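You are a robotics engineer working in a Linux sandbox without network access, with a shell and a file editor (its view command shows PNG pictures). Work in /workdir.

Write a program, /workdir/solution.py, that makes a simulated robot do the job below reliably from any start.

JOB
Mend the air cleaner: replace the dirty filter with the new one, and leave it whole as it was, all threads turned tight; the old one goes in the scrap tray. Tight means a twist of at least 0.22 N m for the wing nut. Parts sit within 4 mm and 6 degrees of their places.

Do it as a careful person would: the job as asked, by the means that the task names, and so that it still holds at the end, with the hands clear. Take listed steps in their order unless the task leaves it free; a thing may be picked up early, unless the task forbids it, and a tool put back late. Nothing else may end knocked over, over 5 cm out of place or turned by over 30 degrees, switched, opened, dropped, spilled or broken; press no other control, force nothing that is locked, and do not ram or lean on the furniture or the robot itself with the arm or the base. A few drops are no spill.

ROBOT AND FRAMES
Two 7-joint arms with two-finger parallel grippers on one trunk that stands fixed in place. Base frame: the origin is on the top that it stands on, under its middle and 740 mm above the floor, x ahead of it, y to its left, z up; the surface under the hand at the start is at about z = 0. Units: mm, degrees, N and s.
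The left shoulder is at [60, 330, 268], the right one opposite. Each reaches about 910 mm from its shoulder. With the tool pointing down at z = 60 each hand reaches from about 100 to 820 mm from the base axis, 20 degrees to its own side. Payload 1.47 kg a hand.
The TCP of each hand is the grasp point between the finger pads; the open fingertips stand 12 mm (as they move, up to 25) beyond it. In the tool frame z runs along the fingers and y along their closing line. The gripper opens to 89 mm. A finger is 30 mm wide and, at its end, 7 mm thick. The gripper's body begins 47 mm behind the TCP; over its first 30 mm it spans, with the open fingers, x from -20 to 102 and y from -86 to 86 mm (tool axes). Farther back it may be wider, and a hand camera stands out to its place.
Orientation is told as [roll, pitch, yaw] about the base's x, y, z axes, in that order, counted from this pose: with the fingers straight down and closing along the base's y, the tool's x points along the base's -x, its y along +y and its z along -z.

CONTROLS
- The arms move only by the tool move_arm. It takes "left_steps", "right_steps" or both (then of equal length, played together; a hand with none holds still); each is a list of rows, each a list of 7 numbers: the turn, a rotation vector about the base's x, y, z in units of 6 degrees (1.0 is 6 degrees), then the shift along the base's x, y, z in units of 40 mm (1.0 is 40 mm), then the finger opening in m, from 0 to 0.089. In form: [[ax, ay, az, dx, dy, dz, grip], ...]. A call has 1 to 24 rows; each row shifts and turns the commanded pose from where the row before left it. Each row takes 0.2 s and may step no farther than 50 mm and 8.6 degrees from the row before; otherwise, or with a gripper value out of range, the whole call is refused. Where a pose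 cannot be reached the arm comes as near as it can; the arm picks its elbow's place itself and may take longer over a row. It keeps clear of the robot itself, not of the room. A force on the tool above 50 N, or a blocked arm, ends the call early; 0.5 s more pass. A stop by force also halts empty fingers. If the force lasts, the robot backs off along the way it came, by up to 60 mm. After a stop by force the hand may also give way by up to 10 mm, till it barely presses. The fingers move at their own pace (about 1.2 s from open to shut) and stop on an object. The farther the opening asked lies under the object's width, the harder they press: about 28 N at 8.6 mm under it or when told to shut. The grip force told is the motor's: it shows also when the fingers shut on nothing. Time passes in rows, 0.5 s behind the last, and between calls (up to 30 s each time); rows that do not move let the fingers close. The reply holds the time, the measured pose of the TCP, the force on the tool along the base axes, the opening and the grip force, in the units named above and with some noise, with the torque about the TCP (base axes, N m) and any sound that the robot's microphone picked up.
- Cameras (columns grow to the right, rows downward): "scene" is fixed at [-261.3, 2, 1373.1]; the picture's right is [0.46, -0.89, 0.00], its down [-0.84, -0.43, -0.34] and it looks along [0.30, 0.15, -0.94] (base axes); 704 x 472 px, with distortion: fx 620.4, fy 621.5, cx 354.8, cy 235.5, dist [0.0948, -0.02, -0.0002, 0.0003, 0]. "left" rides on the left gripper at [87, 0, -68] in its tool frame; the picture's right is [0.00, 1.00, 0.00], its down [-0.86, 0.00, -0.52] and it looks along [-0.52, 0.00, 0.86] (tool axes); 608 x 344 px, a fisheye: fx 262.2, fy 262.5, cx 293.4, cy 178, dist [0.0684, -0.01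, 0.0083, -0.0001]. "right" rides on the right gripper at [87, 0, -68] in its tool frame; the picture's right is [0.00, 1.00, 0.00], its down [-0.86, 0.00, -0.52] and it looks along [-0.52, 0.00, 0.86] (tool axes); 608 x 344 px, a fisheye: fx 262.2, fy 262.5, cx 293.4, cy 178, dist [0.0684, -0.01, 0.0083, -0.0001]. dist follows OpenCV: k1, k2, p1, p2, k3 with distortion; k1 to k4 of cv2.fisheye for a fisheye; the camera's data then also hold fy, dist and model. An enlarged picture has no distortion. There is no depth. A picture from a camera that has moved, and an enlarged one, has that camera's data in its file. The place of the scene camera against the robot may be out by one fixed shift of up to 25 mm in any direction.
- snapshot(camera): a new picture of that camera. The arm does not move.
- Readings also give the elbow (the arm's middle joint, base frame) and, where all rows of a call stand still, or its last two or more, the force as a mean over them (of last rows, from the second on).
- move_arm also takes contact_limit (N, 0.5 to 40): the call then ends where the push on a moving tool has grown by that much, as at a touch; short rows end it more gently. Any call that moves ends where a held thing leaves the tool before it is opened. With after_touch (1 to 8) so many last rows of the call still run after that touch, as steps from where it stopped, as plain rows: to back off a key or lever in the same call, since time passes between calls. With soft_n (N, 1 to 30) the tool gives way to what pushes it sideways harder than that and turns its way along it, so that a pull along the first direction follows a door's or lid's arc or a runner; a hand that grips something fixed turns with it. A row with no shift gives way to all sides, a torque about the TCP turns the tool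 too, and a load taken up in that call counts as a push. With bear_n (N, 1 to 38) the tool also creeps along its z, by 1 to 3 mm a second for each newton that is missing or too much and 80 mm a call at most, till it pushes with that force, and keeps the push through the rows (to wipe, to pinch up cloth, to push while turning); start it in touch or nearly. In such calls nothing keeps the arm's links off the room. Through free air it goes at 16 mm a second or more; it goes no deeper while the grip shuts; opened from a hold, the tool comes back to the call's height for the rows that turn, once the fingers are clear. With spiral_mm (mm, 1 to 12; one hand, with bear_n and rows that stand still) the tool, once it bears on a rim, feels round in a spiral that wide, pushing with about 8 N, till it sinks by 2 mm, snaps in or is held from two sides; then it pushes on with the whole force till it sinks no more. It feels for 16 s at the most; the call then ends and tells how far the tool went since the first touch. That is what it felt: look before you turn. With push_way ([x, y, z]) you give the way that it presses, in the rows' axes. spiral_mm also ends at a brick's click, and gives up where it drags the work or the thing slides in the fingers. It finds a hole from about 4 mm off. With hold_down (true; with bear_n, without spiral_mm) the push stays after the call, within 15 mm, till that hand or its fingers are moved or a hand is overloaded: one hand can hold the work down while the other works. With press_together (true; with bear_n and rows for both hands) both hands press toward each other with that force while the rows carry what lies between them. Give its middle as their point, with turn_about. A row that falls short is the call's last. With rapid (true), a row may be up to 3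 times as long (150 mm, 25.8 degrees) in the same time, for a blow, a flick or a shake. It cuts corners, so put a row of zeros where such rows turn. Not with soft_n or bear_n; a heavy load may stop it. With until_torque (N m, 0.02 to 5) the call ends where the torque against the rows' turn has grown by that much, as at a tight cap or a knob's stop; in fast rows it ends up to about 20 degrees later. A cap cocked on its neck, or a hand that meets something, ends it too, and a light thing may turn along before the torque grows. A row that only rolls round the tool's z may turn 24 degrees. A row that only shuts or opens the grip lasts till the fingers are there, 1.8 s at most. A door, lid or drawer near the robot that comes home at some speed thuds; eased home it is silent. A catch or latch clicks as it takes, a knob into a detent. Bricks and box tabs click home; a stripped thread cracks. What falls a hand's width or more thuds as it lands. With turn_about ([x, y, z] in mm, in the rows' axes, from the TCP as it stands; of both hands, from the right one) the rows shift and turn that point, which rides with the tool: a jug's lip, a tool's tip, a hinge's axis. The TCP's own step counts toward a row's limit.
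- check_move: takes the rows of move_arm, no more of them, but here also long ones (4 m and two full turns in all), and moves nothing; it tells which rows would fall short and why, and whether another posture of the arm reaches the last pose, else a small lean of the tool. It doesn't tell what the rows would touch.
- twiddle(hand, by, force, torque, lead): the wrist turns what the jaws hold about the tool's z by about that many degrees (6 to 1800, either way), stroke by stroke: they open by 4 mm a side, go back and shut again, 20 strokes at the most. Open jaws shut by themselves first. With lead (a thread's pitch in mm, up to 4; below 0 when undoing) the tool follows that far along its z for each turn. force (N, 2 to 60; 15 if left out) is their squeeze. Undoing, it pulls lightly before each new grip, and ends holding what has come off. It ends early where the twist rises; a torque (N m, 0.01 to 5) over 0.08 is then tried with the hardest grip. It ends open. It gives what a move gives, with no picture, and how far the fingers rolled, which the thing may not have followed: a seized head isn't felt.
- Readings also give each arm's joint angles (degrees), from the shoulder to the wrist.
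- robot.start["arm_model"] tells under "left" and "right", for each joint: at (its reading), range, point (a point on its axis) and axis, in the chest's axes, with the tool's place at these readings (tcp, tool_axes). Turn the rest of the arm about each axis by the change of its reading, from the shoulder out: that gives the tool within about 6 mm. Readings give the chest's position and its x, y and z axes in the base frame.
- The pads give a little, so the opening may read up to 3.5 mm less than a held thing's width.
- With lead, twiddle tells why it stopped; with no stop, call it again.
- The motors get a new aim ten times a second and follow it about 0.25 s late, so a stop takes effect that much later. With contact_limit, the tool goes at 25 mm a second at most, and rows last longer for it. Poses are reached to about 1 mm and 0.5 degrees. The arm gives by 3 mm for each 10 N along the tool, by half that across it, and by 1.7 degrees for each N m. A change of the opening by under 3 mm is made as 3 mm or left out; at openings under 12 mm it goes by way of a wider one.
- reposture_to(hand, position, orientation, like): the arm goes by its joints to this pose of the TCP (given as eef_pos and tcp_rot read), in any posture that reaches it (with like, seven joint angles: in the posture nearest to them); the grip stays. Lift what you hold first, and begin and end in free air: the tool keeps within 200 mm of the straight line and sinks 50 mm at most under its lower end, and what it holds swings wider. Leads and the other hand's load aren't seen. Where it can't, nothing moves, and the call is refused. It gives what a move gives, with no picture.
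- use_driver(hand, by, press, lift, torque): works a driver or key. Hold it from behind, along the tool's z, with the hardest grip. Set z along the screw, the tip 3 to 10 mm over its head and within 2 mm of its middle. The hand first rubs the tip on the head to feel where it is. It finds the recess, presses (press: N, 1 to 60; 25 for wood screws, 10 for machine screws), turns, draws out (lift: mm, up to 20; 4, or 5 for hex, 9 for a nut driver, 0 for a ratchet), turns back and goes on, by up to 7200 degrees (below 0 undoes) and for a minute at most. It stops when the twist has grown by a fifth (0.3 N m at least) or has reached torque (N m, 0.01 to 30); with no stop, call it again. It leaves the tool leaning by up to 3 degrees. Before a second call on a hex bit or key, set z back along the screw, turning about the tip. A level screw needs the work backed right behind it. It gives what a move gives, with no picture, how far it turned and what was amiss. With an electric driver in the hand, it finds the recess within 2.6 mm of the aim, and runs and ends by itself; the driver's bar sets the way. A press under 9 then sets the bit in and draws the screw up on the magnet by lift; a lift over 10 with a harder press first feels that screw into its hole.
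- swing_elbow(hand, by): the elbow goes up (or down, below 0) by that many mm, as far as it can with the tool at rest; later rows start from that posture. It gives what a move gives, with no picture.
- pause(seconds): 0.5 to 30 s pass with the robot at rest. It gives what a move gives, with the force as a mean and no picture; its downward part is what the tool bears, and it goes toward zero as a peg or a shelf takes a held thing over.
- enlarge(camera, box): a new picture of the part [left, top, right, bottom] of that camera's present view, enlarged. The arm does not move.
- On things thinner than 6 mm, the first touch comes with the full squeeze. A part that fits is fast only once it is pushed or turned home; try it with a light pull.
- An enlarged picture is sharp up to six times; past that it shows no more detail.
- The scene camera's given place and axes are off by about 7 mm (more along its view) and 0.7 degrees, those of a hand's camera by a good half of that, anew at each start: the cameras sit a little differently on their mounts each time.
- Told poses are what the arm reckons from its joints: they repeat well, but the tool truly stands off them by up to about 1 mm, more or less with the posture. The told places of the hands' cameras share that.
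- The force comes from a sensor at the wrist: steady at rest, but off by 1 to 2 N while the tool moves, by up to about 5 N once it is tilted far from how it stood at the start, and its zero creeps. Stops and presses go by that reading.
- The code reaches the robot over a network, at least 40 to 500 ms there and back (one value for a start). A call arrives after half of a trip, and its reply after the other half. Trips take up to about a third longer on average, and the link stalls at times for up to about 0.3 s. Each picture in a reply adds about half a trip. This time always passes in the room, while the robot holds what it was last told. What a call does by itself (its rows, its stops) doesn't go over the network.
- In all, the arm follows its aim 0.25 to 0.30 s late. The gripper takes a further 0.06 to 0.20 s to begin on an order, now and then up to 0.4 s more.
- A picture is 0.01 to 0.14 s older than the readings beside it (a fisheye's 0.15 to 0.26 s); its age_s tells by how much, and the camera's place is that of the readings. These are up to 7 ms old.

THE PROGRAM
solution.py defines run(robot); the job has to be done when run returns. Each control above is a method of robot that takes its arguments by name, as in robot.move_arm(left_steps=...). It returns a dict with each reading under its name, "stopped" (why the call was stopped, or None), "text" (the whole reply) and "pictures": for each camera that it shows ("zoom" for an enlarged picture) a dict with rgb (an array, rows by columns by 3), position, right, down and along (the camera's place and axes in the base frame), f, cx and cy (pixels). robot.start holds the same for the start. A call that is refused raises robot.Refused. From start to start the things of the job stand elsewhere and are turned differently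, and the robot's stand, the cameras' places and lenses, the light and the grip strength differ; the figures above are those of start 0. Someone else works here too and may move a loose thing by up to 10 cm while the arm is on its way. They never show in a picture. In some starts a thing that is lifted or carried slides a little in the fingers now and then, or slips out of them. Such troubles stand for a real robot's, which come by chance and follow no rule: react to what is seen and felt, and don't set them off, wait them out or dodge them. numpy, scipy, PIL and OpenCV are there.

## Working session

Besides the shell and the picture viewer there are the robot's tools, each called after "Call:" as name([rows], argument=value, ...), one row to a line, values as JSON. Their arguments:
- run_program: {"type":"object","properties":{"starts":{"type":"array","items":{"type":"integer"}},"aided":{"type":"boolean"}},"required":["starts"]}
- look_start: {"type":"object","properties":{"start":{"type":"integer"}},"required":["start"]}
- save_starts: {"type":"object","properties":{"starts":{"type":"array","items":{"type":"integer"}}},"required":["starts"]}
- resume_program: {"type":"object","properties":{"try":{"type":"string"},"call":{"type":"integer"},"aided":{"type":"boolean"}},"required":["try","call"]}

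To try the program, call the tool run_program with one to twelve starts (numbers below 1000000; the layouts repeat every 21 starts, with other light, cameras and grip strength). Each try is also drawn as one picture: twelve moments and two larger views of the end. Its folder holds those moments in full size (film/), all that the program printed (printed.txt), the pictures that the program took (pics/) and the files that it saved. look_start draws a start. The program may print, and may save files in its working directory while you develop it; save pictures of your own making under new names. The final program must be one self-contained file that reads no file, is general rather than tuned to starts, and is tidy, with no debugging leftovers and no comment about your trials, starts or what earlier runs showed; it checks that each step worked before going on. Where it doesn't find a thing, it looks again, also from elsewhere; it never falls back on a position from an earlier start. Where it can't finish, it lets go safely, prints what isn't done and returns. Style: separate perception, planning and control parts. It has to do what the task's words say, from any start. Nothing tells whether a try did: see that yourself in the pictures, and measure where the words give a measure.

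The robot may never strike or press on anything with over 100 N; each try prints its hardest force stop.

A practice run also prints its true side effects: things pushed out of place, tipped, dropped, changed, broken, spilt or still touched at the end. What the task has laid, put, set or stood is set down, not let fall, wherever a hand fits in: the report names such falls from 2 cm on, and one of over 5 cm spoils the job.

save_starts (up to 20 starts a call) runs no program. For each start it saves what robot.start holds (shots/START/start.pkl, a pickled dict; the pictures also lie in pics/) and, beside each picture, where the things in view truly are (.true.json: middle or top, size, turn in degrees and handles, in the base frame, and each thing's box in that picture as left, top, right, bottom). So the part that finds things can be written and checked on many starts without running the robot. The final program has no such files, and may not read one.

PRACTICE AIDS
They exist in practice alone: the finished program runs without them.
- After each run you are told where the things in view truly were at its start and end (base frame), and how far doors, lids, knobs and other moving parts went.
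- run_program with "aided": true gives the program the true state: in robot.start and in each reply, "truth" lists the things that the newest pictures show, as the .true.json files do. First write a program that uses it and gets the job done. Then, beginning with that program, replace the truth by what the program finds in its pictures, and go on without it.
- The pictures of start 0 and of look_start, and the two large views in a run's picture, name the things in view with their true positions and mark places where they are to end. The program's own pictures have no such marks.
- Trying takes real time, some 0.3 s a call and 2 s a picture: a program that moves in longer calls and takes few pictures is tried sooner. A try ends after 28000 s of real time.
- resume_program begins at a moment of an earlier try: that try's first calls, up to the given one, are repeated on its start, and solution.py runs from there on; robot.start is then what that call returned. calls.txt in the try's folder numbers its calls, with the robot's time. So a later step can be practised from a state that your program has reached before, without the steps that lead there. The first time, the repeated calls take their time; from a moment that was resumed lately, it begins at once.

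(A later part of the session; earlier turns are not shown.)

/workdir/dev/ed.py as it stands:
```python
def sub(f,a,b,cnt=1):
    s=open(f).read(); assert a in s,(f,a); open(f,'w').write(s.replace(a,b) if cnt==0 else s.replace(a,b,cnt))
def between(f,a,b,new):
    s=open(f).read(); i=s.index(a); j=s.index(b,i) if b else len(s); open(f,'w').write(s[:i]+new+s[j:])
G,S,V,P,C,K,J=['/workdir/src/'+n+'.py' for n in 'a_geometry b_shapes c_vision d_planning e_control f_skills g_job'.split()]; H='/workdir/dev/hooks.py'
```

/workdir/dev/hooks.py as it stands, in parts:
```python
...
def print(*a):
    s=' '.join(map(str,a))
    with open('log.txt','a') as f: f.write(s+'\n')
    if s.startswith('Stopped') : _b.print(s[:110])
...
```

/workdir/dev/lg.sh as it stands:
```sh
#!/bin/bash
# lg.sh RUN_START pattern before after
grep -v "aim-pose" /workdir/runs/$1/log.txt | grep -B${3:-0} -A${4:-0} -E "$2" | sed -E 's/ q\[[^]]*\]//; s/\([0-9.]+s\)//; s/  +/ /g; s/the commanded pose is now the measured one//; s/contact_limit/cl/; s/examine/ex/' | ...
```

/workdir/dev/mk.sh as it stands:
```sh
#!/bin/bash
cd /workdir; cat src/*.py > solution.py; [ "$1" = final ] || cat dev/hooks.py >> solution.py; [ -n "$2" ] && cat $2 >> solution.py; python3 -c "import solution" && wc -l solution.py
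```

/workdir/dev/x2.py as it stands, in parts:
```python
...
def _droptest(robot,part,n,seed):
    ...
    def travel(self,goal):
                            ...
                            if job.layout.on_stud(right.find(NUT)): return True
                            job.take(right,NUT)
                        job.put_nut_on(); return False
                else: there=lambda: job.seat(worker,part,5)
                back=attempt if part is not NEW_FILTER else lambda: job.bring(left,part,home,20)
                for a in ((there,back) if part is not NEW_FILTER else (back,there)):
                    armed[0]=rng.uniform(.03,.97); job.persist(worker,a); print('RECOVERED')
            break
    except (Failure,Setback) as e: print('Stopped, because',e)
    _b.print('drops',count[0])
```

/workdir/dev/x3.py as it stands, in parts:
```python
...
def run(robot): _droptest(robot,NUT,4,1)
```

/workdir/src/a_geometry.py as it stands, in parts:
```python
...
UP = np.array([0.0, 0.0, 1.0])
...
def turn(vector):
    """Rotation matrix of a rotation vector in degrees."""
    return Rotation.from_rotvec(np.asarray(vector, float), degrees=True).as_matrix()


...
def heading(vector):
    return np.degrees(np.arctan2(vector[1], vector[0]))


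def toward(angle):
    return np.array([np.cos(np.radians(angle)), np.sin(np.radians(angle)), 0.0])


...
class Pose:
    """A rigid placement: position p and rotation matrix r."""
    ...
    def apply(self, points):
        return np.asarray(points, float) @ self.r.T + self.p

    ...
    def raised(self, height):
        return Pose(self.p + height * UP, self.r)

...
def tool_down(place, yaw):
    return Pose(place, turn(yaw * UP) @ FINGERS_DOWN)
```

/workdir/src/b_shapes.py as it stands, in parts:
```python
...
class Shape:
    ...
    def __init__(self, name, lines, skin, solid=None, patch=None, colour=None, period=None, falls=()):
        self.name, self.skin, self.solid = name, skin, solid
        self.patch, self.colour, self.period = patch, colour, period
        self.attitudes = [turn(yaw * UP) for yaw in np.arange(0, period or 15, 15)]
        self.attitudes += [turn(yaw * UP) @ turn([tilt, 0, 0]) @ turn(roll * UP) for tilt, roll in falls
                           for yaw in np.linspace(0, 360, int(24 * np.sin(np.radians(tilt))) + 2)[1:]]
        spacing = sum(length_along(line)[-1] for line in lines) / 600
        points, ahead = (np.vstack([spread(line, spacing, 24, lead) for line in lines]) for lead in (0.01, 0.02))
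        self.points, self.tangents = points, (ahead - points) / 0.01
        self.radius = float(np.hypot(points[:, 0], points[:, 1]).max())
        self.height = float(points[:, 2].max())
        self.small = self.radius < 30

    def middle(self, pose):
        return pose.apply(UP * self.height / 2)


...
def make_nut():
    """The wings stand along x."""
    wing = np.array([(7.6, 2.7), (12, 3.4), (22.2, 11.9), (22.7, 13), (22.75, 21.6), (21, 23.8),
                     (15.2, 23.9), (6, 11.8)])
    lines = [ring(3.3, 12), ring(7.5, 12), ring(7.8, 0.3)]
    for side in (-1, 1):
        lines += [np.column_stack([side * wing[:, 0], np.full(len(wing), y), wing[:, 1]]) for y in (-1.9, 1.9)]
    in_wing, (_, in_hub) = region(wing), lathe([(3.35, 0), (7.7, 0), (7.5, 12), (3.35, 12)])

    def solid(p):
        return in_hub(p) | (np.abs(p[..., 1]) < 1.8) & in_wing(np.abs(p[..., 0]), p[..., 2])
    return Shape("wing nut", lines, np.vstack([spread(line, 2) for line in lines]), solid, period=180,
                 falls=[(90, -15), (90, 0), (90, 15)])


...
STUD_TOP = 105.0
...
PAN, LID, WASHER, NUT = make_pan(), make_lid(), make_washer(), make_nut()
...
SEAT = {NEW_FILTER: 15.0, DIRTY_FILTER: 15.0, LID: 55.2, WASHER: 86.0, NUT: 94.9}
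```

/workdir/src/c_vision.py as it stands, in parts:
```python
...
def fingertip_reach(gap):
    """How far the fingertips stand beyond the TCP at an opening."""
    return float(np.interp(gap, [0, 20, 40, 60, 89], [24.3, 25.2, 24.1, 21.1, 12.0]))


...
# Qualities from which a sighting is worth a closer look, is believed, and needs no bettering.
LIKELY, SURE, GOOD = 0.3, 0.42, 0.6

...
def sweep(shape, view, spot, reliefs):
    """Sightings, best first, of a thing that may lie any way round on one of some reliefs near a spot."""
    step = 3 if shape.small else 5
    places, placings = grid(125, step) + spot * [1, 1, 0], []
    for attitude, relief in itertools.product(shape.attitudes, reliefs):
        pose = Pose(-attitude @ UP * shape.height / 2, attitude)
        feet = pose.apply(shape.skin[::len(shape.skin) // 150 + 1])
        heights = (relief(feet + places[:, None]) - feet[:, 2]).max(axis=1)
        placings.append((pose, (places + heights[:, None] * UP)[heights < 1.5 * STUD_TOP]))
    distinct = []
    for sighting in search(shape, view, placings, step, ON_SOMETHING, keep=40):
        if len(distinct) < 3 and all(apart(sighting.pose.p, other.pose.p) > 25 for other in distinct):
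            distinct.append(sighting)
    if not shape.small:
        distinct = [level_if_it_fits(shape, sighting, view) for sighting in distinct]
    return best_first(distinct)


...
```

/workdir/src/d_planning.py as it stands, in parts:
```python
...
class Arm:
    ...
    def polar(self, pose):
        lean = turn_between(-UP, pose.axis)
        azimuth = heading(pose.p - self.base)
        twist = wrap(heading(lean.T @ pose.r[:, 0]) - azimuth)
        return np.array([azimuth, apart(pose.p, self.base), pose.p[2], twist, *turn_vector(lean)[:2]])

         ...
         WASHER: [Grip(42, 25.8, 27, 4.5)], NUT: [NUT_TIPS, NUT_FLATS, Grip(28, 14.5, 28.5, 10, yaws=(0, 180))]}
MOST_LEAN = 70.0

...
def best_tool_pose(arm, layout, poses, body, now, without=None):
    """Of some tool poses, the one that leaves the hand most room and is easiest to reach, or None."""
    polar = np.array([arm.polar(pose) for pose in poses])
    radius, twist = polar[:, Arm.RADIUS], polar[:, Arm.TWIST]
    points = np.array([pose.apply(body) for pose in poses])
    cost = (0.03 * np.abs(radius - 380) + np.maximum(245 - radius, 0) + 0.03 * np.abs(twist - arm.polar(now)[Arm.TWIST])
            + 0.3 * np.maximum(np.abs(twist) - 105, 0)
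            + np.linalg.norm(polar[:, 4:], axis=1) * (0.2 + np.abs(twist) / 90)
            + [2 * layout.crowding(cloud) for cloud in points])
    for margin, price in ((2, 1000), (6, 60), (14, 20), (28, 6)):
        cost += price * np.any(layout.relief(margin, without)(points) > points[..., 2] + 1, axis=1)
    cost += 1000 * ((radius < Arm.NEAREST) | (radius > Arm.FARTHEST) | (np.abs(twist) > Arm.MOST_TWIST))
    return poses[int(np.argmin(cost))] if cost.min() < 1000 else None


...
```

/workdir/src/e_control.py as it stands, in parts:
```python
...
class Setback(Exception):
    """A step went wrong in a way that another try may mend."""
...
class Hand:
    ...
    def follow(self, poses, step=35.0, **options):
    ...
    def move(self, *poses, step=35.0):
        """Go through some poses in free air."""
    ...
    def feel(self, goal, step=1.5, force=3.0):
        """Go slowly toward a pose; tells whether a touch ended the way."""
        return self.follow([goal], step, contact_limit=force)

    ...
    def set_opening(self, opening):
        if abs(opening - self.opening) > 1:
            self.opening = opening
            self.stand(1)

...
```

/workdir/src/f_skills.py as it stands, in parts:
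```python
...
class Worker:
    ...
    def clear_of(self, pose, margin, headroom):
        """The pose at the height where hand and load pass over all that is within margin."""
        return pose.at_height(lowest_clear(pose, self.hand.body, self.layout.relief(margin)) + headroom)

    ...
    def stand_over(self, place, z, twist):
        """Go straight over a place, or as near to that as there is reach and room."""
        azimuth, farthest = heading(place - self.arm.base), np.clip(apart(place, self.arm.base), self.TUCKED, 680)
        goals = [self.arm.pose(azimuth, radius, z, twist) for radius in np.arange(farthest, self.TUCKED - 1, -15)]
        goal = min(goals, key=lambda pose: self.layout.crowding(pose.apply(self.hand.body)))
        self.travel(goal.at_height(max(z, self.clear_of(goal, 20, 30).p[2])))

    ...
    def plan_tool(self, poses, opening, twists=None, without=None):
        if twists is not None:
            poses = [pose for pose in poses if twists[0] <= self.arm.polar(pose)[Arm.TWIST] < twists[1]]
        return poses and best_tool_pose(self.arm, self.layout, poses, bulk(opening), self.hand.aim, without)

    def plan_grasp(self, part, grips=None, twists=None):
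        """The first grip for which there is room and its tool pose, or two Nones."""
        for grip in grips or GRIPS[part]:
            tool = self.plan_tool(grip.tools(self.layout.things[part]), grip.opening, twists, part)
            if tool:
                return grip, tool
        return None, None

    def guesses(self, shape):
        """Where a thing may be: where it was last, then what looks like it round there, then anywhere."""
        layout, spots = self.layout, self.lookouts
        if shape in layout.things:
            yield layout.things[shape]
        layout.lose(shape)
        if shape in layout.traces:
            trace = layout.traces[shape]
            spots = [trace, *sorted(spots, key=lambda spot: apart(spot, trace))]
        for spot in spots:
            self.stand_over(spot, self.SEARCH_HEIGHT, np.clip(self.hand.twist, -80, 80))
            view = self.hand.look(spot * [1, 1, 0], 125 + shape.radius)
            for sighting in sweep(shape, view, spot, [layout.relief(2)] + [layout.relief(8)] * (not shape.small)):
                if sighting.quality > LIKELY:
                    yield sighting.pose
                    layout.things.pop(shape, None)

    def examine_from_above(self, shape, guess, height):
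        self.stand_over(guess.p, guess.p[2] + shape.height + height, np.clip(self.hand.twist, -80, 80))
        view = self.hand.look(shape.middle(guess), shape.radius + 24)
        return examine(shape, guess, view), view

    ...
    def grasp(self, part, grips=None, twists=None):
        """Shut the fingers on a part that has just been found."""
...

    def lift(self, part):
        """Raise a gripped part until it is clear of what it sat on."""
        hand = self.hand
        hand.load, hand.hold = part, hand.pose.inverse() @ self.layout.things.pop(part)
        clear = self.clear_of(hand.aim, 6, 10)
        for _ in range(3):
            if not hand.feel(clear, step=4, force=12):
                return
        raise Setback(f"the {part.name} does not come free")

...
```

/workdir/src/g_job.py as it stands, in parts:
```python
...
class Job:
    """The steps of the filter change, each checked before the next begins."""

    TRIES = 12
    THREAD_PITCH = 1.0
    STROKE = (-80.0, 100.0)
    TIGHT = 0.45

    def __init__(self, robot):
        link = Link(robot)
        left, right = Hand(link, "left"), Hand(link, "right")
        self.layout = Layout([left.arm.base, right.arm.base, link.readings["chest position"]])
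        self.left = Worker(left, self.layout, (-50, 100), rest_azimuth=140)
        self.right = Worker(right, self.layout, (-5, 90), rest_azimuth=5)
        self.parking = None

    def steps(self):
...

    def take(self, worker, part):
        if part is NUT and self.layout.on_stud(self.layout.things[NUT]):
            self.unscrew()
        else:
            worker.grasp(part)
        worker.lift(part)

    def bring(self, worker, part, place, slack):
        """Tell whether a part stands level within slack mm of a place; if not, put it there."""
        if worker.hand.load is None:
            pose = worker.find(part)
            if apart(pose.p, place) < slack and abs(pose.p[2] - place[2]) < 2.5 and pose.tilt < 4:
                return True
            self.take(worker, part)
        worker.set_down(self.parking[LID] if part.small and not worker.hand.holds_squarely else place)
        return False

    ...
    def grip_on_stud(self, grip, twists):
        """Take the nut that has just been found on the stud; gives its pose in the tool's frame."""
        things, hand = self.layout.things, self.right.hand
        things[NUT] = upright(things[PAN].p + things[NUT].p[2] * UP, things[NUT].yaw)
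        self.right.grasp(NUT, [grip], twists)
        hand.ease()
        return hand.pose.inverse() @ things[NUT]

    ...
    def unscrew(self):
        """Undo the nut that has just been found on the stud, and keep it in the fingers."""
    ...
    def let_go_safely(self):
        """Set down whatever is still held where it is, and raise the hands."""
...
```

View /workdir/dev/v.png

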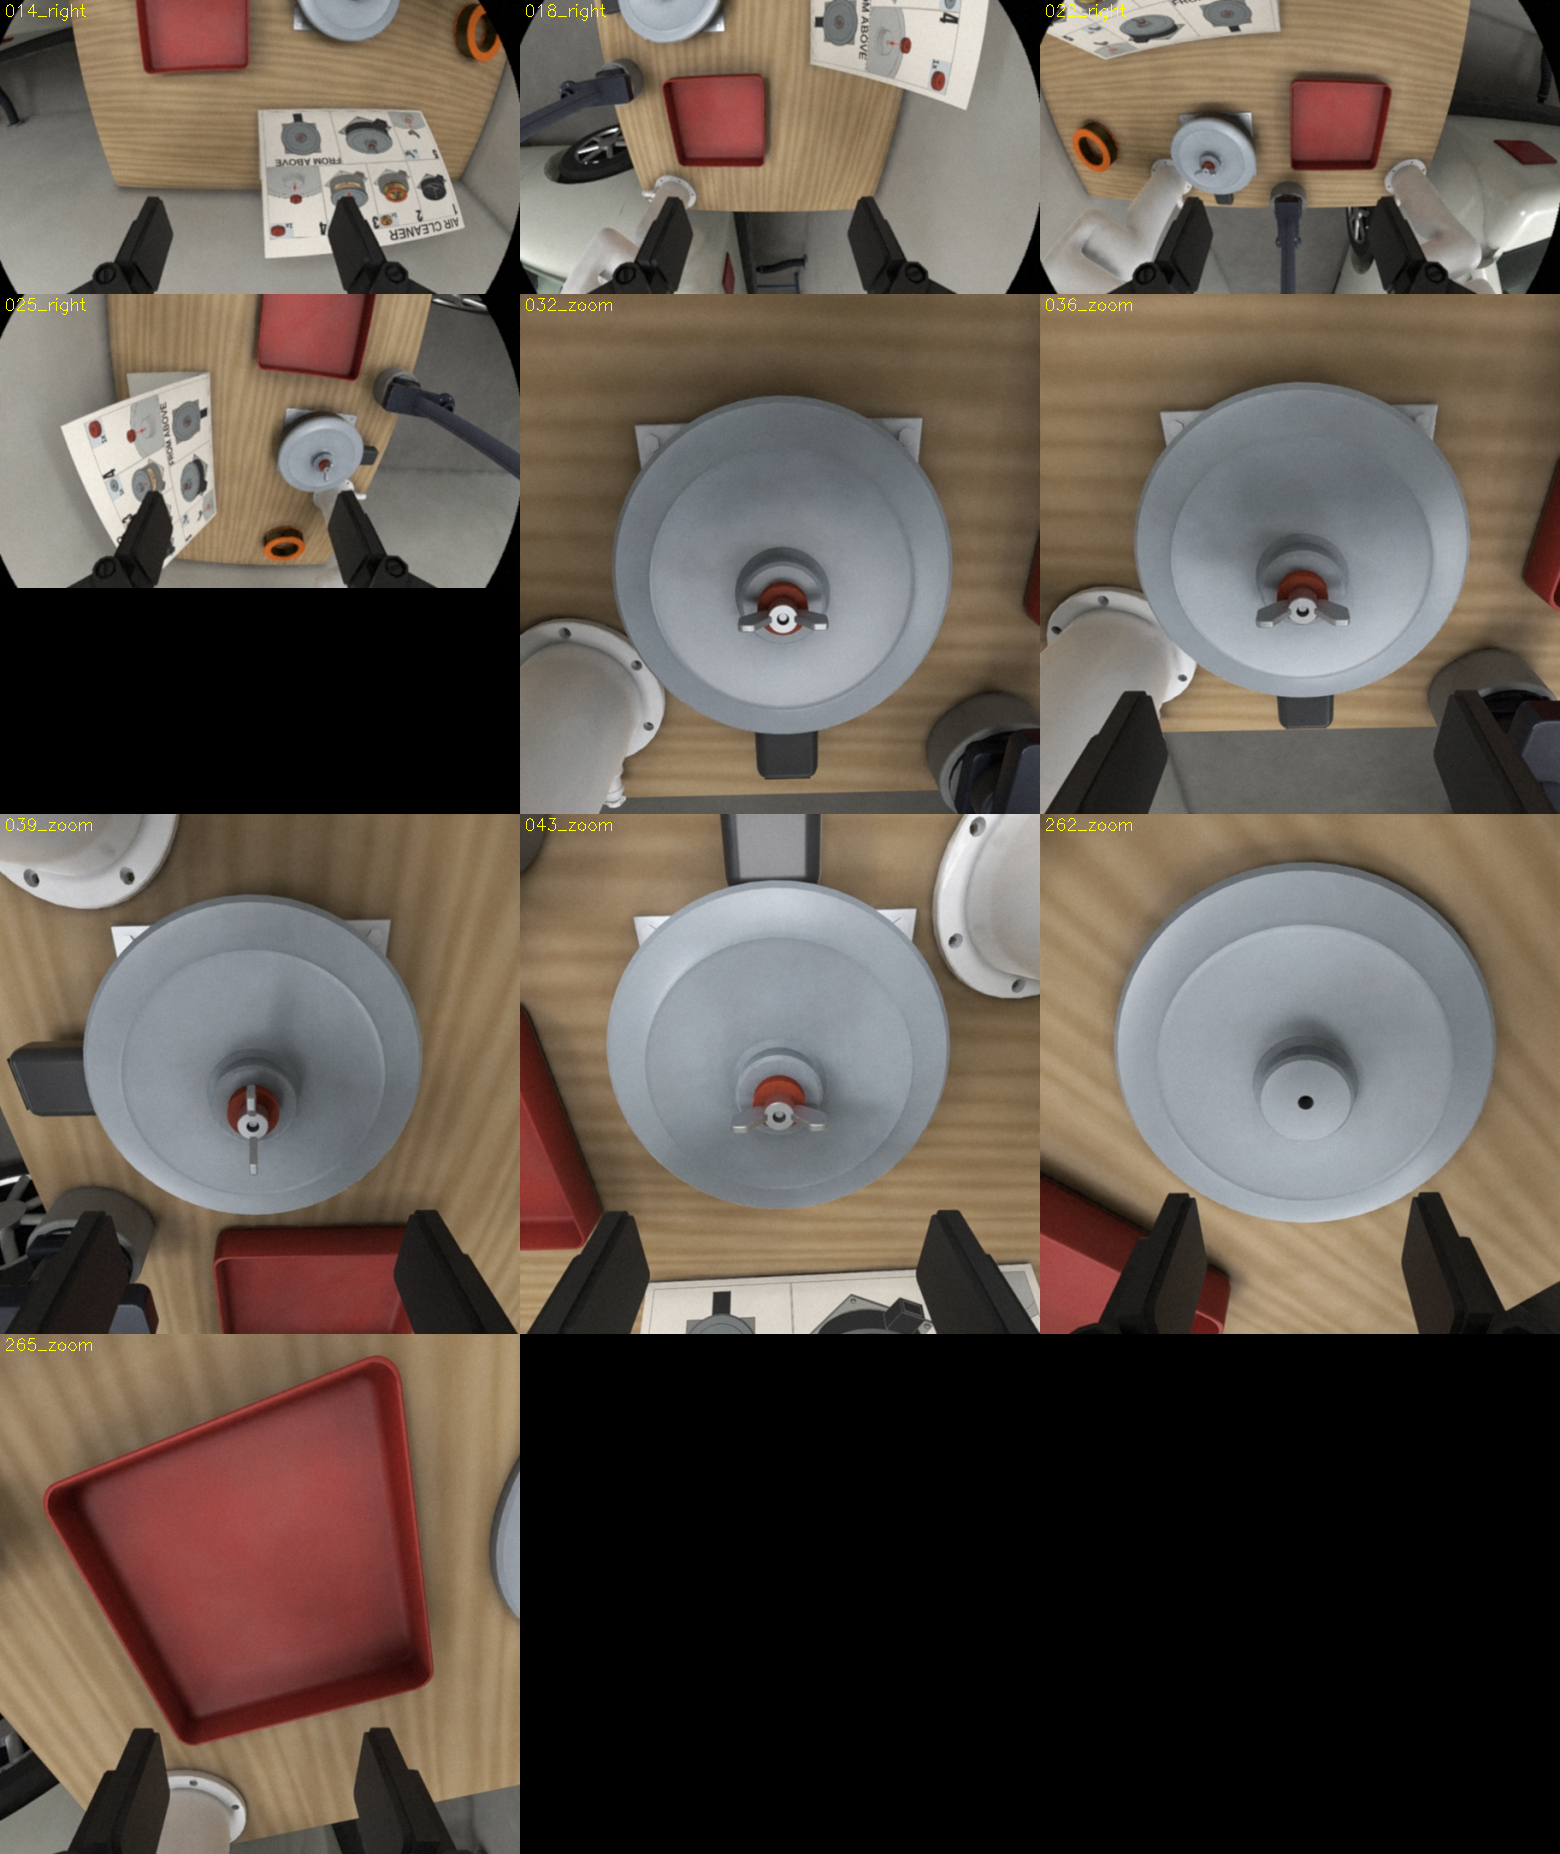

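```bash
cd /workdir; cat > /tmp/e.py <<'E'
exec(open('/workdir/dev/ed.py').read())
sub(S,"""        self.attitudes += [turn(yaw * UP) @ turn([tilt, 0, 0]) @ turn(roll * UP) for tilt, roll in falls
                           for yaw in np.linspace(0, 360, int(24 * np.sin(np.radians(tilt))) + 2)[1:]]
""","""        for tilt, roll in falls:
            count = 24 if period else int(24 * np.sin(np.radians(tilt))) + 1
            self.attitudes += [turn(yaw * UP) @ turn([tilt, 0, 0]) @ turn(roll * UP)
                               for yaw in np.arange(0, 360, 360 / count)]
""")
sub(S,"falls=[(90, -15), (90, 0), (90, 15)])","falls=[(90, -15), (90, 0), (90, 15), (33, 90)])")
sub(V,"""        placings.append((pose, (places + heights[:, None] * UP)[heights < 1.5 * STUD_TOP]))
""","""        stays = heights < (relief(places) + 0.5 * shape.radius + 9 if shape.small else 1.5 * STUD_TOP)
        placings.append((pose, (places + heights[:, None] * UP)[stays]))
""")
sub(V,"0.3, 0.42, 0.6","0.3, 0.45, 0.6")
sub(P,"MOST_LEAN = 70.0","MOST_LEAN = 60.0")
sub(P,"""            + np.linalg.norm(polar[:, 4:], axis=1) * (0.2 + np.abs(twist) / 90)
""","""            + 0.2 * np.linalg.norm(polar[:, 4:], axis=1) + 100 * np.maximum(outward_lean, 0)
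""")
sub(P,"""    points = np.array([pose.apply(body) for pose in poses])
    cost =""","""    outward_lean = np.array([pose.axis @ toward(heading(pose.p - arm.base)) for pose in poses])
    points = np.array([pose.apply(body) for pose in poses])
    cost =""")
sub(K,"""    def guesses(self, shape):""","""    def look_down_at(self, shape, place, z):
        \"\"\"Stand over a place with the camera on its most open side.\"\"\"
        relief, azimuth = self.layout.relief(10, shape), heading(place - self.arm.base)
        self.stand_over(place, z, min(range(-100, 101, 25), key=lambda twist: (
            relief(place + (shape.radius + 10) * toward(azimuth + twist)) + 0.05 * abs(twist - self.hand.twist))))

    def guesses(self, shape):""")
sub(K,"self.stand_over(spot, self.SEARCH_HEIGHT, np.clip(self.hand.twist, -80, 80))","self.look_down_at(shape, spot, self.SEARCH_HEIGHT)")
sub(K,"self.stand_over(guess.p, guess.p[2] + shape.height + height, np.clip(self.hand.twist, -80, 80))","self.look_down_at(shape, guess.p, guess.p[2] + shape.height + height)")
sub(K,"""    def lift(self, part):""","""    def draw_out(self, part):
        \"\"\"Put the shut fingertips on a small part and draw it away from what stands close by.\"\"\"
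        hand, pose = self.hand, self.layout.things[part]
        place = part.middle(pose) + (fingertip_reach(0) + 2) * UP
        tool = self.plan_tool([tool_down(place + aside * toward(yaw), yaw) for yaw in range(0, 360, 10)
                               for aside in (0, -5, 5, -10, 10)], 0, without=part)
        if not tool:
            raise Setback(f"the fingers cannot get at the {part.name}")
        self.travel(self.clear_of(tool, 10, 15))
        hand.set_opening(0)
        if hand.feel(tool.raised(-2), step=2.5):
            ends = [Pose(hand.aim.p + 40 * toward(way), hand.aim.r) for way in range(0, 360, 20)]
            end = self.plan_tool(ends, 0, without=part) or hand.aim
            self.layout.things[part] = Pose(pose.p + end.p - hand.aim.p, pose.r)
            hand.follow([end], step=4, bear_n=3)
        hand.move(hand.aim.raised(40), step=15)

    def lift(self, part):""")
sub(J,"TRIES = 12","TRIES = 16")
sub(J,"""        self.parking = None
""","""        self.parking, self.failed_grips = None, 0
""")
between(J,"    def take(self, worker, part):","    def bring(","""    def take(self, worker, part):
        \"\"\"Pick up a part that has just been found; a small one may have to be drawn into the open first.\"\"\"
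        on_stud = self.layout.on_stud(self.layout.things[part])
        if part.small and not on_stud and (self.failed_grips > 1 or not worker.plan_grasp(part)[0]):
            self.failed_grips = 0
            worker.draw_out(part)
            raise Setback(f"the {part.name} lay awkwardly")
        self.failed_grips += 1
        if part is NUT and on_stud:
            self.unscrew()
        else:
            worker.grasp(part)
        worker.lift(part)
        self.failed_grips = 0

""")
sub(J,"things[NUT].p[2] * UP, things[NUT].yaw)","max(things[NUT].p[2], SEAT[NUT]) * UP, things[NUT].yaw)")
E
python3 /tmp/e.py
python3 - <<'E'
exec(open('/workdir/dev/ed.py').read())
sub('/workdir/dev/x2.py',"except (Failure,Setback) as e: print('Stopped, because',e)","except (Failure,Setback) as e: job.let_go_safely(); print('Stopped, because',e)")
E
cat > dev/dt.sh <<'E'
#!/bin/bash
# dt.sh PART n seed
cd /workdir; (cat dev/x2.py; echo "def run(robot): _droptest(robot,$1,$2,$3)") > dev/x3.py; dev/mk.sh dev dev/x3.py
E
chmod +x dev/dt.sh; dev/dt.sh NUT 4 1
```

```text
1639 solution.py
```

Call:
run_program(starts=[13,19,20], aided=true)

```text
start 13: the program ran to its end; ended at 1050 s after 565 calls; force stops 0; side effects: none; picture: runs/026_start13/film.png
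truly, at the start (base frame, mm): new filter middle [230.0, 465.0, 25.0], turned -79.0 degrees; air cleaner lid middle [157.0, 170.0, 71.0], turned -90.0 degrees; sealing washer middle [157.0, 170.0, 91.0], turned -90.0 degrees; wing nut middle [157.0, 170.0, 107.0], turned -90.0 degrees; cleaner scrap top [217.0, -110.0, 4.0], turned -90.0 degrees; air cleaner leaflet middle [464.0, 257.0, 133.0], turned -100.0 degrees; scrap tray middle [217.0, -110.0, 20.0], turned -90.0 degrees
truly, at the end (base frame, mm): new filter middle [230.0, 465.0, 25.0], turned -79.0 degrees; air cleaner lid middle [157.0, 170.0, 71.0], turned -90.0 degrees; sealing washer middle [157.0, 170.0, 91.0], turned -89.0 degrees; wing nut middle [241.0, 107.0, 10.0], turned -140.0 degrees; cleaner scrap top [217.0, -110.0, 4.0], turned -90.0 degrees; air cleaner leaflet middle [464.0, 257.0, 133.0], turned -100.0 degrees
Stopped, because the fingers cannot get at the wing nut
drops 1

start 19: the program ran to its end; ended at 1719 s after 947 calls; force stops 0; side effects: none; picture: runs/026_start19/film.png
truly, at the start (base frame, mm): new filter middle [208.0, 470.0, 25.0], turned -137.0 degrees; air cleaner lid middle [157.0, 170.0, 71.0], turned -90.0 degrees; sealing washer middle [157.0, 170.0, 91.0], turned -90.0 degrees; wing nut middle [157.0, 170.0, 107.0], turned -90.0 degrees; cleaner scrap top [217.0, -110.0, 4.0], turned -90.0 degrees; air cleaner leaflet middle [510.0, 67.0, 133.0], turned -96.0 degrees; scrap tray middle [217.0, -110.0, 20.0], turned -90.0 degrees
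truly, at the end (base frame, mm): new filter middle [208.0, 470.0, 25.0], turned -137.0 degrees; air cleaner lid middle [157.0, 170.0, 71.0], turned -90.0 degrees; sealing washer middle [156.0, 170.0, 91.0], turned -90.0 degrees; wing nut middle [312.0, 169.0, 12.0], turned 110.0 degrees; cleaner scrap top [217.0, -110.0, 4.0], turned -90.0 degrees; air cleaner leaflet middle [510.0, 67.0, 133.0], turned -96.0 degrees; scrap tray middle [217.0, -110.0, 20.0], turned -90.0 degrees
drops 8

start 20: the program ran to its end; ended at 1227 s after 610 calls; force stops 0; side effects: none; picture: runs/026_start20/film.png
truly, at the start (base frame, mm): new filter middle [270.0, 377.0, 25.0], turned -49.0 degrees; air cleaner lid middle [157.0, 170.0, 71.0], turned -90.0 degrees; sealing washer middle [157.0, 170.0, 91.0], turned -90.0 degrees; wing nut middle [157.0, 170.0, 107.0], turned -90.0 degrees; cleaner scrap top [217.0, -110.0, 4.0], turned -90.0 degrees; air cleaner leaflet middle [526.0, 161.0, 133.0], turned -92.0 degrees; scrap tray middle [217.0, -110.0, 20.0], turned -90.0 degrees
truly, at the end (base frame, mm): new filter middle [270.0, 377.0, 25.0], turned -49.0 degrees; air cleaner lid middle [157.0, 170.0, 71.0], turned -90.0 degrees; sealing washer middle [157.0, 170.0, 91.0], turned -89.0 degrees; wing nut middle [289.0, 102.0, 7.0], turned -54.0 degrees; cleaner scrap top [217.0, -110.0, 4.0], turned -90.0 degrees; scrap tray middle [217.0, -110.0, 20.0], turned -90.0 degrees; air cleaner leaflet middle [526.0, 161.0, 133.0], turned -92.0 degrees
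Stopped, because the wing nut lay awkwardly
drops 2
```

```bash
cd /workdir; dev/lg.sh 026_start13 "DROP|LANDED|RECOVERED|trying again|Stopped|sweep|examine" 0 0 190 | grep -v '^--' | sed -n '6,24p'; echo;  dev/lg.sh 026_start20 "DROP|LANDED|RECOVERED|trying again|Stopped|sweep|examine" 0 0 190 | grep -v '^--'| sed -n '6,60p'; dev/lg.sh 026_start19 "DROP|LANDED|RECOVERED|trying again|Stopped" 0 0 190 | grep -v '^--' | grep -v injected
```

```text
 the wing nut lay awkwardly; trying again
 @190 ex wing nut: [305.5 29.4 4.8] tilt 0.0 yaw -139 q 0.16 TRUE [335.0, 28.0, 12.0] z[0.0, 24.0] tilt 0 yaw -89.0
 @193 sweep wing nut: [333.8 28.5 -0.3] tilt 0.8 yaw 91 q 0.72 / [305.6 1.3 48.1] tilt 91.7 yaw -43 q 0.48 TRUE [335.0, 28.0, 12.0] z[0.0, 24.0] tilt 0 yaw -89.0
 @196 ex wing nut: [335.2 28.6 0.3] tilt 0.0 yaw 91 q 0.81 TRUE [335.0, 28.0, 12.0] z[0.0, 24.0] tilt 0 yaw -89.0
 the wing nut lay awkwardly; trying again
 @207 ex wing nut: [308.1 27.4 -2.2] tilt 0.0 yaw -161 q 0.23 TRUE [317.0, 31.0, 7.0] z[0.0, 14.0] tilt 90 yaw -112.0
 @210 sweep wing nut: [328.1 27. 6.9] tilt 91.9 yaw -112 q 0.80 / [327.1 -13.7 47.6] tilt 82.8 yaw -54 q 0.41 TRUE [317.0, 31.0, 7.0] z[0.0, 14.0] tilt 90 yaw -112.0
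 @213 ex wing nut: [328.4 27.1 6.4] tilt 88.4 yaw 67 q 0.74 TRUE [317.0, 31.0, 7.0] z[0.0, 14.0] tilt 90 yaw -112.0
 the wing nut lay awkwardly; trying again
 @224 ex wing nut: [284.1 46.3 9.4] tilt 109.2 yaw 69 q 0.74 TRUE [273.0, 49.0, 7.0] z[-5.0, 18.0] tilt 113 yaw -110.0
 @227 ex wing nut: [283.7 46.4 10.3] tilt 110.7 yaw -110 q 0.74 TRUE [273.0, 49.0, 7.0] z[-5.0, 18.0] tilt 113 yaw -110.0
 the wing nut left the fingers; trying again
 @237 sweep wing nut: [282.5 45.5 7.8] tilt 88.5 yaw -108 q 0.68 / [332.3 63.9 10.2] tilt 34.3 yaw -93 q 0.47 TRUE [273.0, 49.0, 7.0] z[-5.0, 18.0] tilt 113 yaw -108.0
 @241 ex wing nut: [283.9 46.8 10.1] tilt 110.1 yaw -108 q 0.75 TRUE [273.0, 49.0, 7.0] z[-5.0, 18.0] tilt 113 yaw -108.0
 @244 ex wing nut: [284.1 46.9 10.1] tilt 110.8 yaw -109 q 0.74 TRUE [273.0, 49.0, 7.0] z[-5.0, 18.0] tilt 113 yaw -108.0
 @252 ex_held wing nut: [ 481.7 -119.7 32.5] tilt 52.8 yaw -152 q 0.75 TRUE [477.0, -112.0, 38.0] z[24.0, 51.0] tilt 52 yaw -152.0
 @258 ex_held wing nut: [ 480.6 -120.3 22.6] tilt 52.8 yaw -151 q 0.71 TRUE [476.0, -113.0, 28.0] z[14.0, 41.0] tilt 52 yaw -152.0
 @268 ex wing nut: [ 474.1 -109.5 1. ] tilt 0.0 yaw -37 q 0.24 TRUE [471.0, -106.0, 7.0] z[0.0, 14.0] tilt 90 yaw -152.0
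 @271 sweep wing nut: [ 476.2 -116.2 7.1] tilt 92.3 yaw -151 q 0.82 / [488.8 -94. 8. ] tilt 91.8 yaw -87 q 0.40 TRUE [471.0, -106.0, 7.0] z[0.0, 14.0] tilt 90 yaw -152.0

DROP 1 wing nut from [264.2 174.5 84.4]
 (injected); trying again
LANDED ([293.0, 140.0, 7.0], 113, 87.0, [-5.0, 18.0])
 @207 sweep wing nut: [285.1 138. 7.7] tilt 91.5 yaw 96 q 0.69 / [179.2 197.7 103.2] tilt 92.2 yaw -22 q 0.43 TRUE [293.0, 140.0, 7.0] z[-5.0, 18.0] tilt 113 yaw 87.0
 @211 ex wing nut: [283.4 140.3 11.4] tilt 113.1 yaw 85 q 0.84 TRUE [293.0, 140.0, 7.0] z[-5.0, 18.0] tilt 113 yaw 87.0
 @214 ex wing nut: [282.7 140.3 11.1] tilt 112.7 yaw 85 q 0.83 TRUE [293.0, 140.0, 7.0] z[-5.0, 18.0] tilt 113 yaw 87.0
 @222 ex_held wing nut: [ 480.6 -201.1 34.7] tilt 53.2 yaw -153 q 0.77 TRUE [475.0, -192.0, 39.0] z[26.0, 53.0] tilt 53 yaw -153.0
 @228 ex_held wing nut: [ 479.5 -200. 21.9] tilt 53.7 yaw -153 q 0.66 TRUE [474.0, -191.0, 27.0] z[14.0, 40.0] tilt 53 yaw -153.0
 @239 ex wing nut: [ 474.8 -190.4 -0.6] tilt 0.0 yaw -84 q 0.24 TRUE [471.0, -184.0, 7.0] z[0.0, 14.0] tilt 90 yaw -153.0
 @242 sweep wing nut: [ 476.9 -195.5 7.1] tilt 92.1 yaw -153 q 0.83 / [ 490.2 -174.1 7.7] tilt 91.3 yaw -90 q 0.42 TRUE [471.0, -184.0, 7.0] z[0.0, 14.0] tilt 90 yaw -153.0
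 @245 ex wing nut: [ 477.8 -195.7 7. ] tilt 89.6 yaw -153 q 0.82 TRUE [471.0, -184.0, 7.0] z[0.0, 14.0] tilt 90 yaw -153.0
 @252 ex_held wing nut: [ 480.5 -200.2 25.9] tilt 30.0 yaw -160 q 0.74 TRUE [477.0, -194.0, 35.0] z[21.0, 50.0] tilt 30 yaw -160.0
 @258 ex_held wing nut: [ 479.5 -199.4 15.4] tilt 29.9 yaw -160 q 0.68 TRUE [476.0, -193.0, 25.0] z[11.0, 39.0] tilt 30 yaw -160.0
 @268 ex wing nut: [ 480.7 -201.1 0.2] tilt 0.0 yaw -160 q 0.75 TRUE [480.0, -201.0, 12.0] z[0.0, 24.0] tilt 0 yaw -160.0
 @278 ex_held wing nut: [158.7 171.4 120.9] tilt 0.0 yaw -99 q 0.69 TRUE [158.0, 171.0, 133.0] z[121.0, 145.0] tilt 1 yaw -100.0
 @305 ex wing nut: [158.3 169.3 101.4] tilt 0.0 yaw 89 q 0.75 TRUE [157.0, 170.0, 113.0] z[101.0, 125.0] tilt 0 yaw 89.0
RECOVERED
 @308 ex wing nut: [158. 169.2 101.4] tilt 0.0 yaw 89 q 0.75 TRUE [157.0, 170.0, 113.0] z[101.0, 125.0] tilt 0 yaw 89.0
DROP 2 wing nut from [262.3 175.5 83.8]
 (injected); trying again
LANDED ([306.0, 148.0, 7.0], 90, -34.0, [0.0, 14.0])
 @327 sweep wing nut: [300.5 138.4 6.7] tilt 91.1 yaw 146 q 0.78 / [189.7 183.6 100.9] tilt 82.0 yaw -75 q 0.43 TRUE [306.0, 148.0, 7.0] z[0.0, 14.0] tilt 90 yaw -34.0
 @330 ex wing nut: [300.5 137.8 6.5] tilt 90.2 yaw 146 q 0.83 TRUE [306.0, 148.0, 7.0] z[0.0, 14.0] tilt 90 yaw -34.0
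 the wing nut lay awkwardly; trying again
 @340 ex wing nut: [300.6 112. -13. ] tilt 100.9 yaw 160 q 0.23 TRUE [304.0, 141.0, 7.0] z[0.0, 14.0] tilt 90 yaw -34.0
 @343 sweep wing nut: [297. 130.1 6.9] tilt 96.6 yaw 146 q 0.87 / [244.8 92.8 3.5] tilt 32.4 yaw 19 q 0.51 TRUE [304.0, 141.0, 7.0] z[0.0, 14.0] tilt 90 yaw -34.0
 @346 ex wing nut: [297.2 129.7 5.1] tilt 89.3 yaw -34 q 0.78 TRUE [304.0, 141.0, 7.0] z[0.0, 14.0] tilt 90 yaw -34.0
 the wing nut lay awkwardly; trying again
 @357 ex wing nut: [299.5 107.6 -2.2] tilt 104.1 yaw -25 q 0.20 TRUE [303.0, 133.0, 7.0] z[-5.0, 18.0] tilt 113 yaw -36.0
 @360 sweep wing nut: [297.6 124.8 7.7] tilt 96.1 yaw 143 q 0.70 / [243.1 97. 3.9] tilt 34.4 yaw 28 q 0.43 TRUE [303.0, 133.0, 7.0] z[-5.0, 18.0] tilt 113 yaw -36.0
 @363 ex wing nut: [297.7 124.2 12.1] tilt 111.9 yaw -36 q 0.75 TRUE [303.0, 133.0, 7.0] z[-5.0, 18.0] tilt 113 yaw -36.0
 @366 ex wing nut: [297.6 124.3 12.2] tilt 111.6 yaw 144 q 0.74 TRUE [303.0, 133.0, 7.0] z[-5.0, 18.0] tilt 113 yaw -36.0
 the wing nut lay awkwardly; trying again
 @377 ex wing nut: [287.4 107.2 25.7] tilt 106.3 yaw -6 q 0.28 TRUE [297.0, 126.0, 7.0] z[0.0, 14.0] tilt 90 yaw -37.0
 @380 sweep wing nut: [289.7 116.1 7. ] tilt 96.7 yaw 144 q 0.88 / [242.6 94.7 4.2] tilt 32.1 yaw 25 q 0.49 TRUE [297.0, 126.0, 7.0] z[0.0, 14.0] tilt 90 yaw -37.0
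 @383 ex wing nut: [289.8 116.1 5.5] tilt 89.3 yaw -37 q 0.80 TRUE [297.0, 126.0, 7.0] z[0.0, 14.0] tilt 90 yaw -37.0
 the wing nut lay awkwardly; trying again
 @394 ex wing nut: [292.9 92.8 -22.3] tilt 86.2 yaw 4 q 0.24 TRUE [297.0, 118.0, 7.0] z[0.0, 14.0] tilt 90 yaw -44.0
 @397 sweep wing nut: [288.8 109.3 6.7] tilt 94.8 yaw 136 q 0.86 / [182.3 147.1 93.3] tilt 92.8 yaw -142 q 0.48 TRUE [297.0, 118.0, 7.0] z[0.0, 14.0] tilt 90 yaw -44.0
 @400 ex wing nut: [288.4 108.8 4.3] tilt 88.6 yaw -45 q 0.77 TRUE [297.0, 118.0, 7.0] z[0.0, 14.0] tilt 90 yaw -44.0
 the wing nut lay awkwardly; trying again
 @411 ex wing nut: [257.8 86.1 10.8] tilt 0.0 yaw 29 q 0.11 TRUE [296.0, 114.0, 7.0] z[-5.0, 18.0] tilt 113 yaw -46.0
 @414 sweep wing nut: [289.5 106.7 7.5] tilt 93.7 yaw 135 q 0.67 / [176.7 142.5 97. ] tilt 94.1 yaw -153 q 0.47 TRUE [296.0, 114.0, 7.0] z[-5.0, 18.0] tilt 113 yaw -46.0
 @417 ex wing nut: [288.6 106.1 10.8] tilt 109.5 yaw 134 q 0.74 TRUE [296.0, 114.0, 7.0] z[-5.0, 18.0] tilt 113 yaw -46.0
 @420 ex wing nut: [288.3 106.2 10.6] tilt 108.8 yaw 133 q 0.73 TRUE [296.0, 114.0, 7.0] z[-5.0, 18.0] tilt 113 yaw -46.0
 the wing nut lay awkwardly; trying again
 @431 ex wing nut: [250.7 79.9 5. ] tilt 112.8 yaw 121 q 0.18 TRUE [294.0, 113.0, 7.0] z[-5.0, 18.0] tilt 113 yaw -46.0
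 @434 sweep wing nut: [288.5 105.6 7.5] tilt 93.7 yaw 135 q 0.66 / [243.1 96.6 3.9] tilt 29.8 yaw 33 q 0.54 TRUE [294.0, 113.0, 7.0] z[-5.0, 18.0] tilt 113 yaw -46.0
 @437 ex wing nut: [287.3 105.2 10.6] tilt 109.5 yaw 134 q 0.73 TRUE [294.0, 113.0, 7.0] z[-5.0, 18.0] tilt 113 yaw -46.0
 @440 ex wing nut: [287.5 105.1 10.4] tilt 108.8 yaw 133 q 0.72 TRUE [294.0, 113.0, 7.0] z[-5.0, 18.0] tilt 113 yaw -46.0
 the wing nut lay awkwardly; trying again
 @451 ex wing nut: [256.5 79. 12.8] tilt 122.2 yaw 108 q 0.19 TRUE [295.0, 113.0, 7.0] z[-5.0, 18.0] tilt 113 yaw -48.0
 @454 sweep wing nut: [289. 105.6 7.6] tilt 93.5 yaw 133 q 0.67 / [176.8 142.2 97. ] tilt 94.5 yaw -153 q 0.50 TRUE [295.0, 113.0, 7.0] z[-5.0, 18.0] tilt 113 yaw -48.0
 @457 ex wing nut: [287.9 105. 10.8] tilt 109.4 yaw -48 q 0.73 TRUE [295.0, 113.0, 7.0] z[-5.0, 18.0] tilt 113 yaw -48.0
 @460 ex wing nut: [287.8 104.9 10.6] tilt 109.2 yaw -48 q 0.72 TRUE [295.0, 113.0, 7.0] z[-5.0, 18.0] tilt 113 yaw -48.0
DROP 1 wing nut from [200.6 175.5 116.3]
LANDED ([202.0, 175.0, 80.0], 0, -140.0, [68.0, 92.0])
 the wing nut lay awkwardly; trying again
RECOVERED
DROP 2 wing nut from [193.9 173.5 119.8]
LANDED ([195.0, 174.0, 80.0], 0, -128.0, [68.0, 92.0])
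 the wing nut lay awkwardly; trying again
 the wing nut lay awkwardly; trying again
RECOVERED
DROP 3 wing nut from [299.8 172.4 76.2]
LANDED ([284.0, 226.0, 7.0], 90, -106.0, [0.0, 14.0])
 the wing nut lay awkwardly; trying again
 the wing nut lay awkwardly; trying again
 the wing nut lay awkwardly; trying again
 the wing nut lay awkwardly; trying again
 the wing nut lay awkwardly; trying again
 the wing nut lay awkwardly; trying again
 the wing nut lay awkwardly; trying again
RECOVERED
DROP 4 wing nut from [156.2 169.4 120.8]
LANDED ([157.0, 170.0, 113.0], 0, -90.0, [101.0, 125.0])
 the fingers slipped off the wings; trying again
RECOVERED
DROP 5 wing nut from [237.7 177.2 87.3]
LANDED ([237.0, 179.0, 80.0], 0, 169.0, [68.0, 92.0])
RECOVERED
DROP 6 wing nut from [257.7 176.6 83.6]
LANDED ([307.0, 177.0, 7.0], 90, -92.0, [0.0, 14.0])
RECOVERED
DROP 7 wing nut from [248.8 176.4 83.4]
LANDED ([250.0, 177.0, 80.0], 0, -24.0, [68.0, 92.0])
RECOVERED
DROP 8 wing nut from [156.9 168.8 121.1]
LANDED ([157.0, 170.0, 113.0], 0, 90.0, [101.0, 125.0])
 the fingers slipped off the wings; trying again
RECOVERED
```

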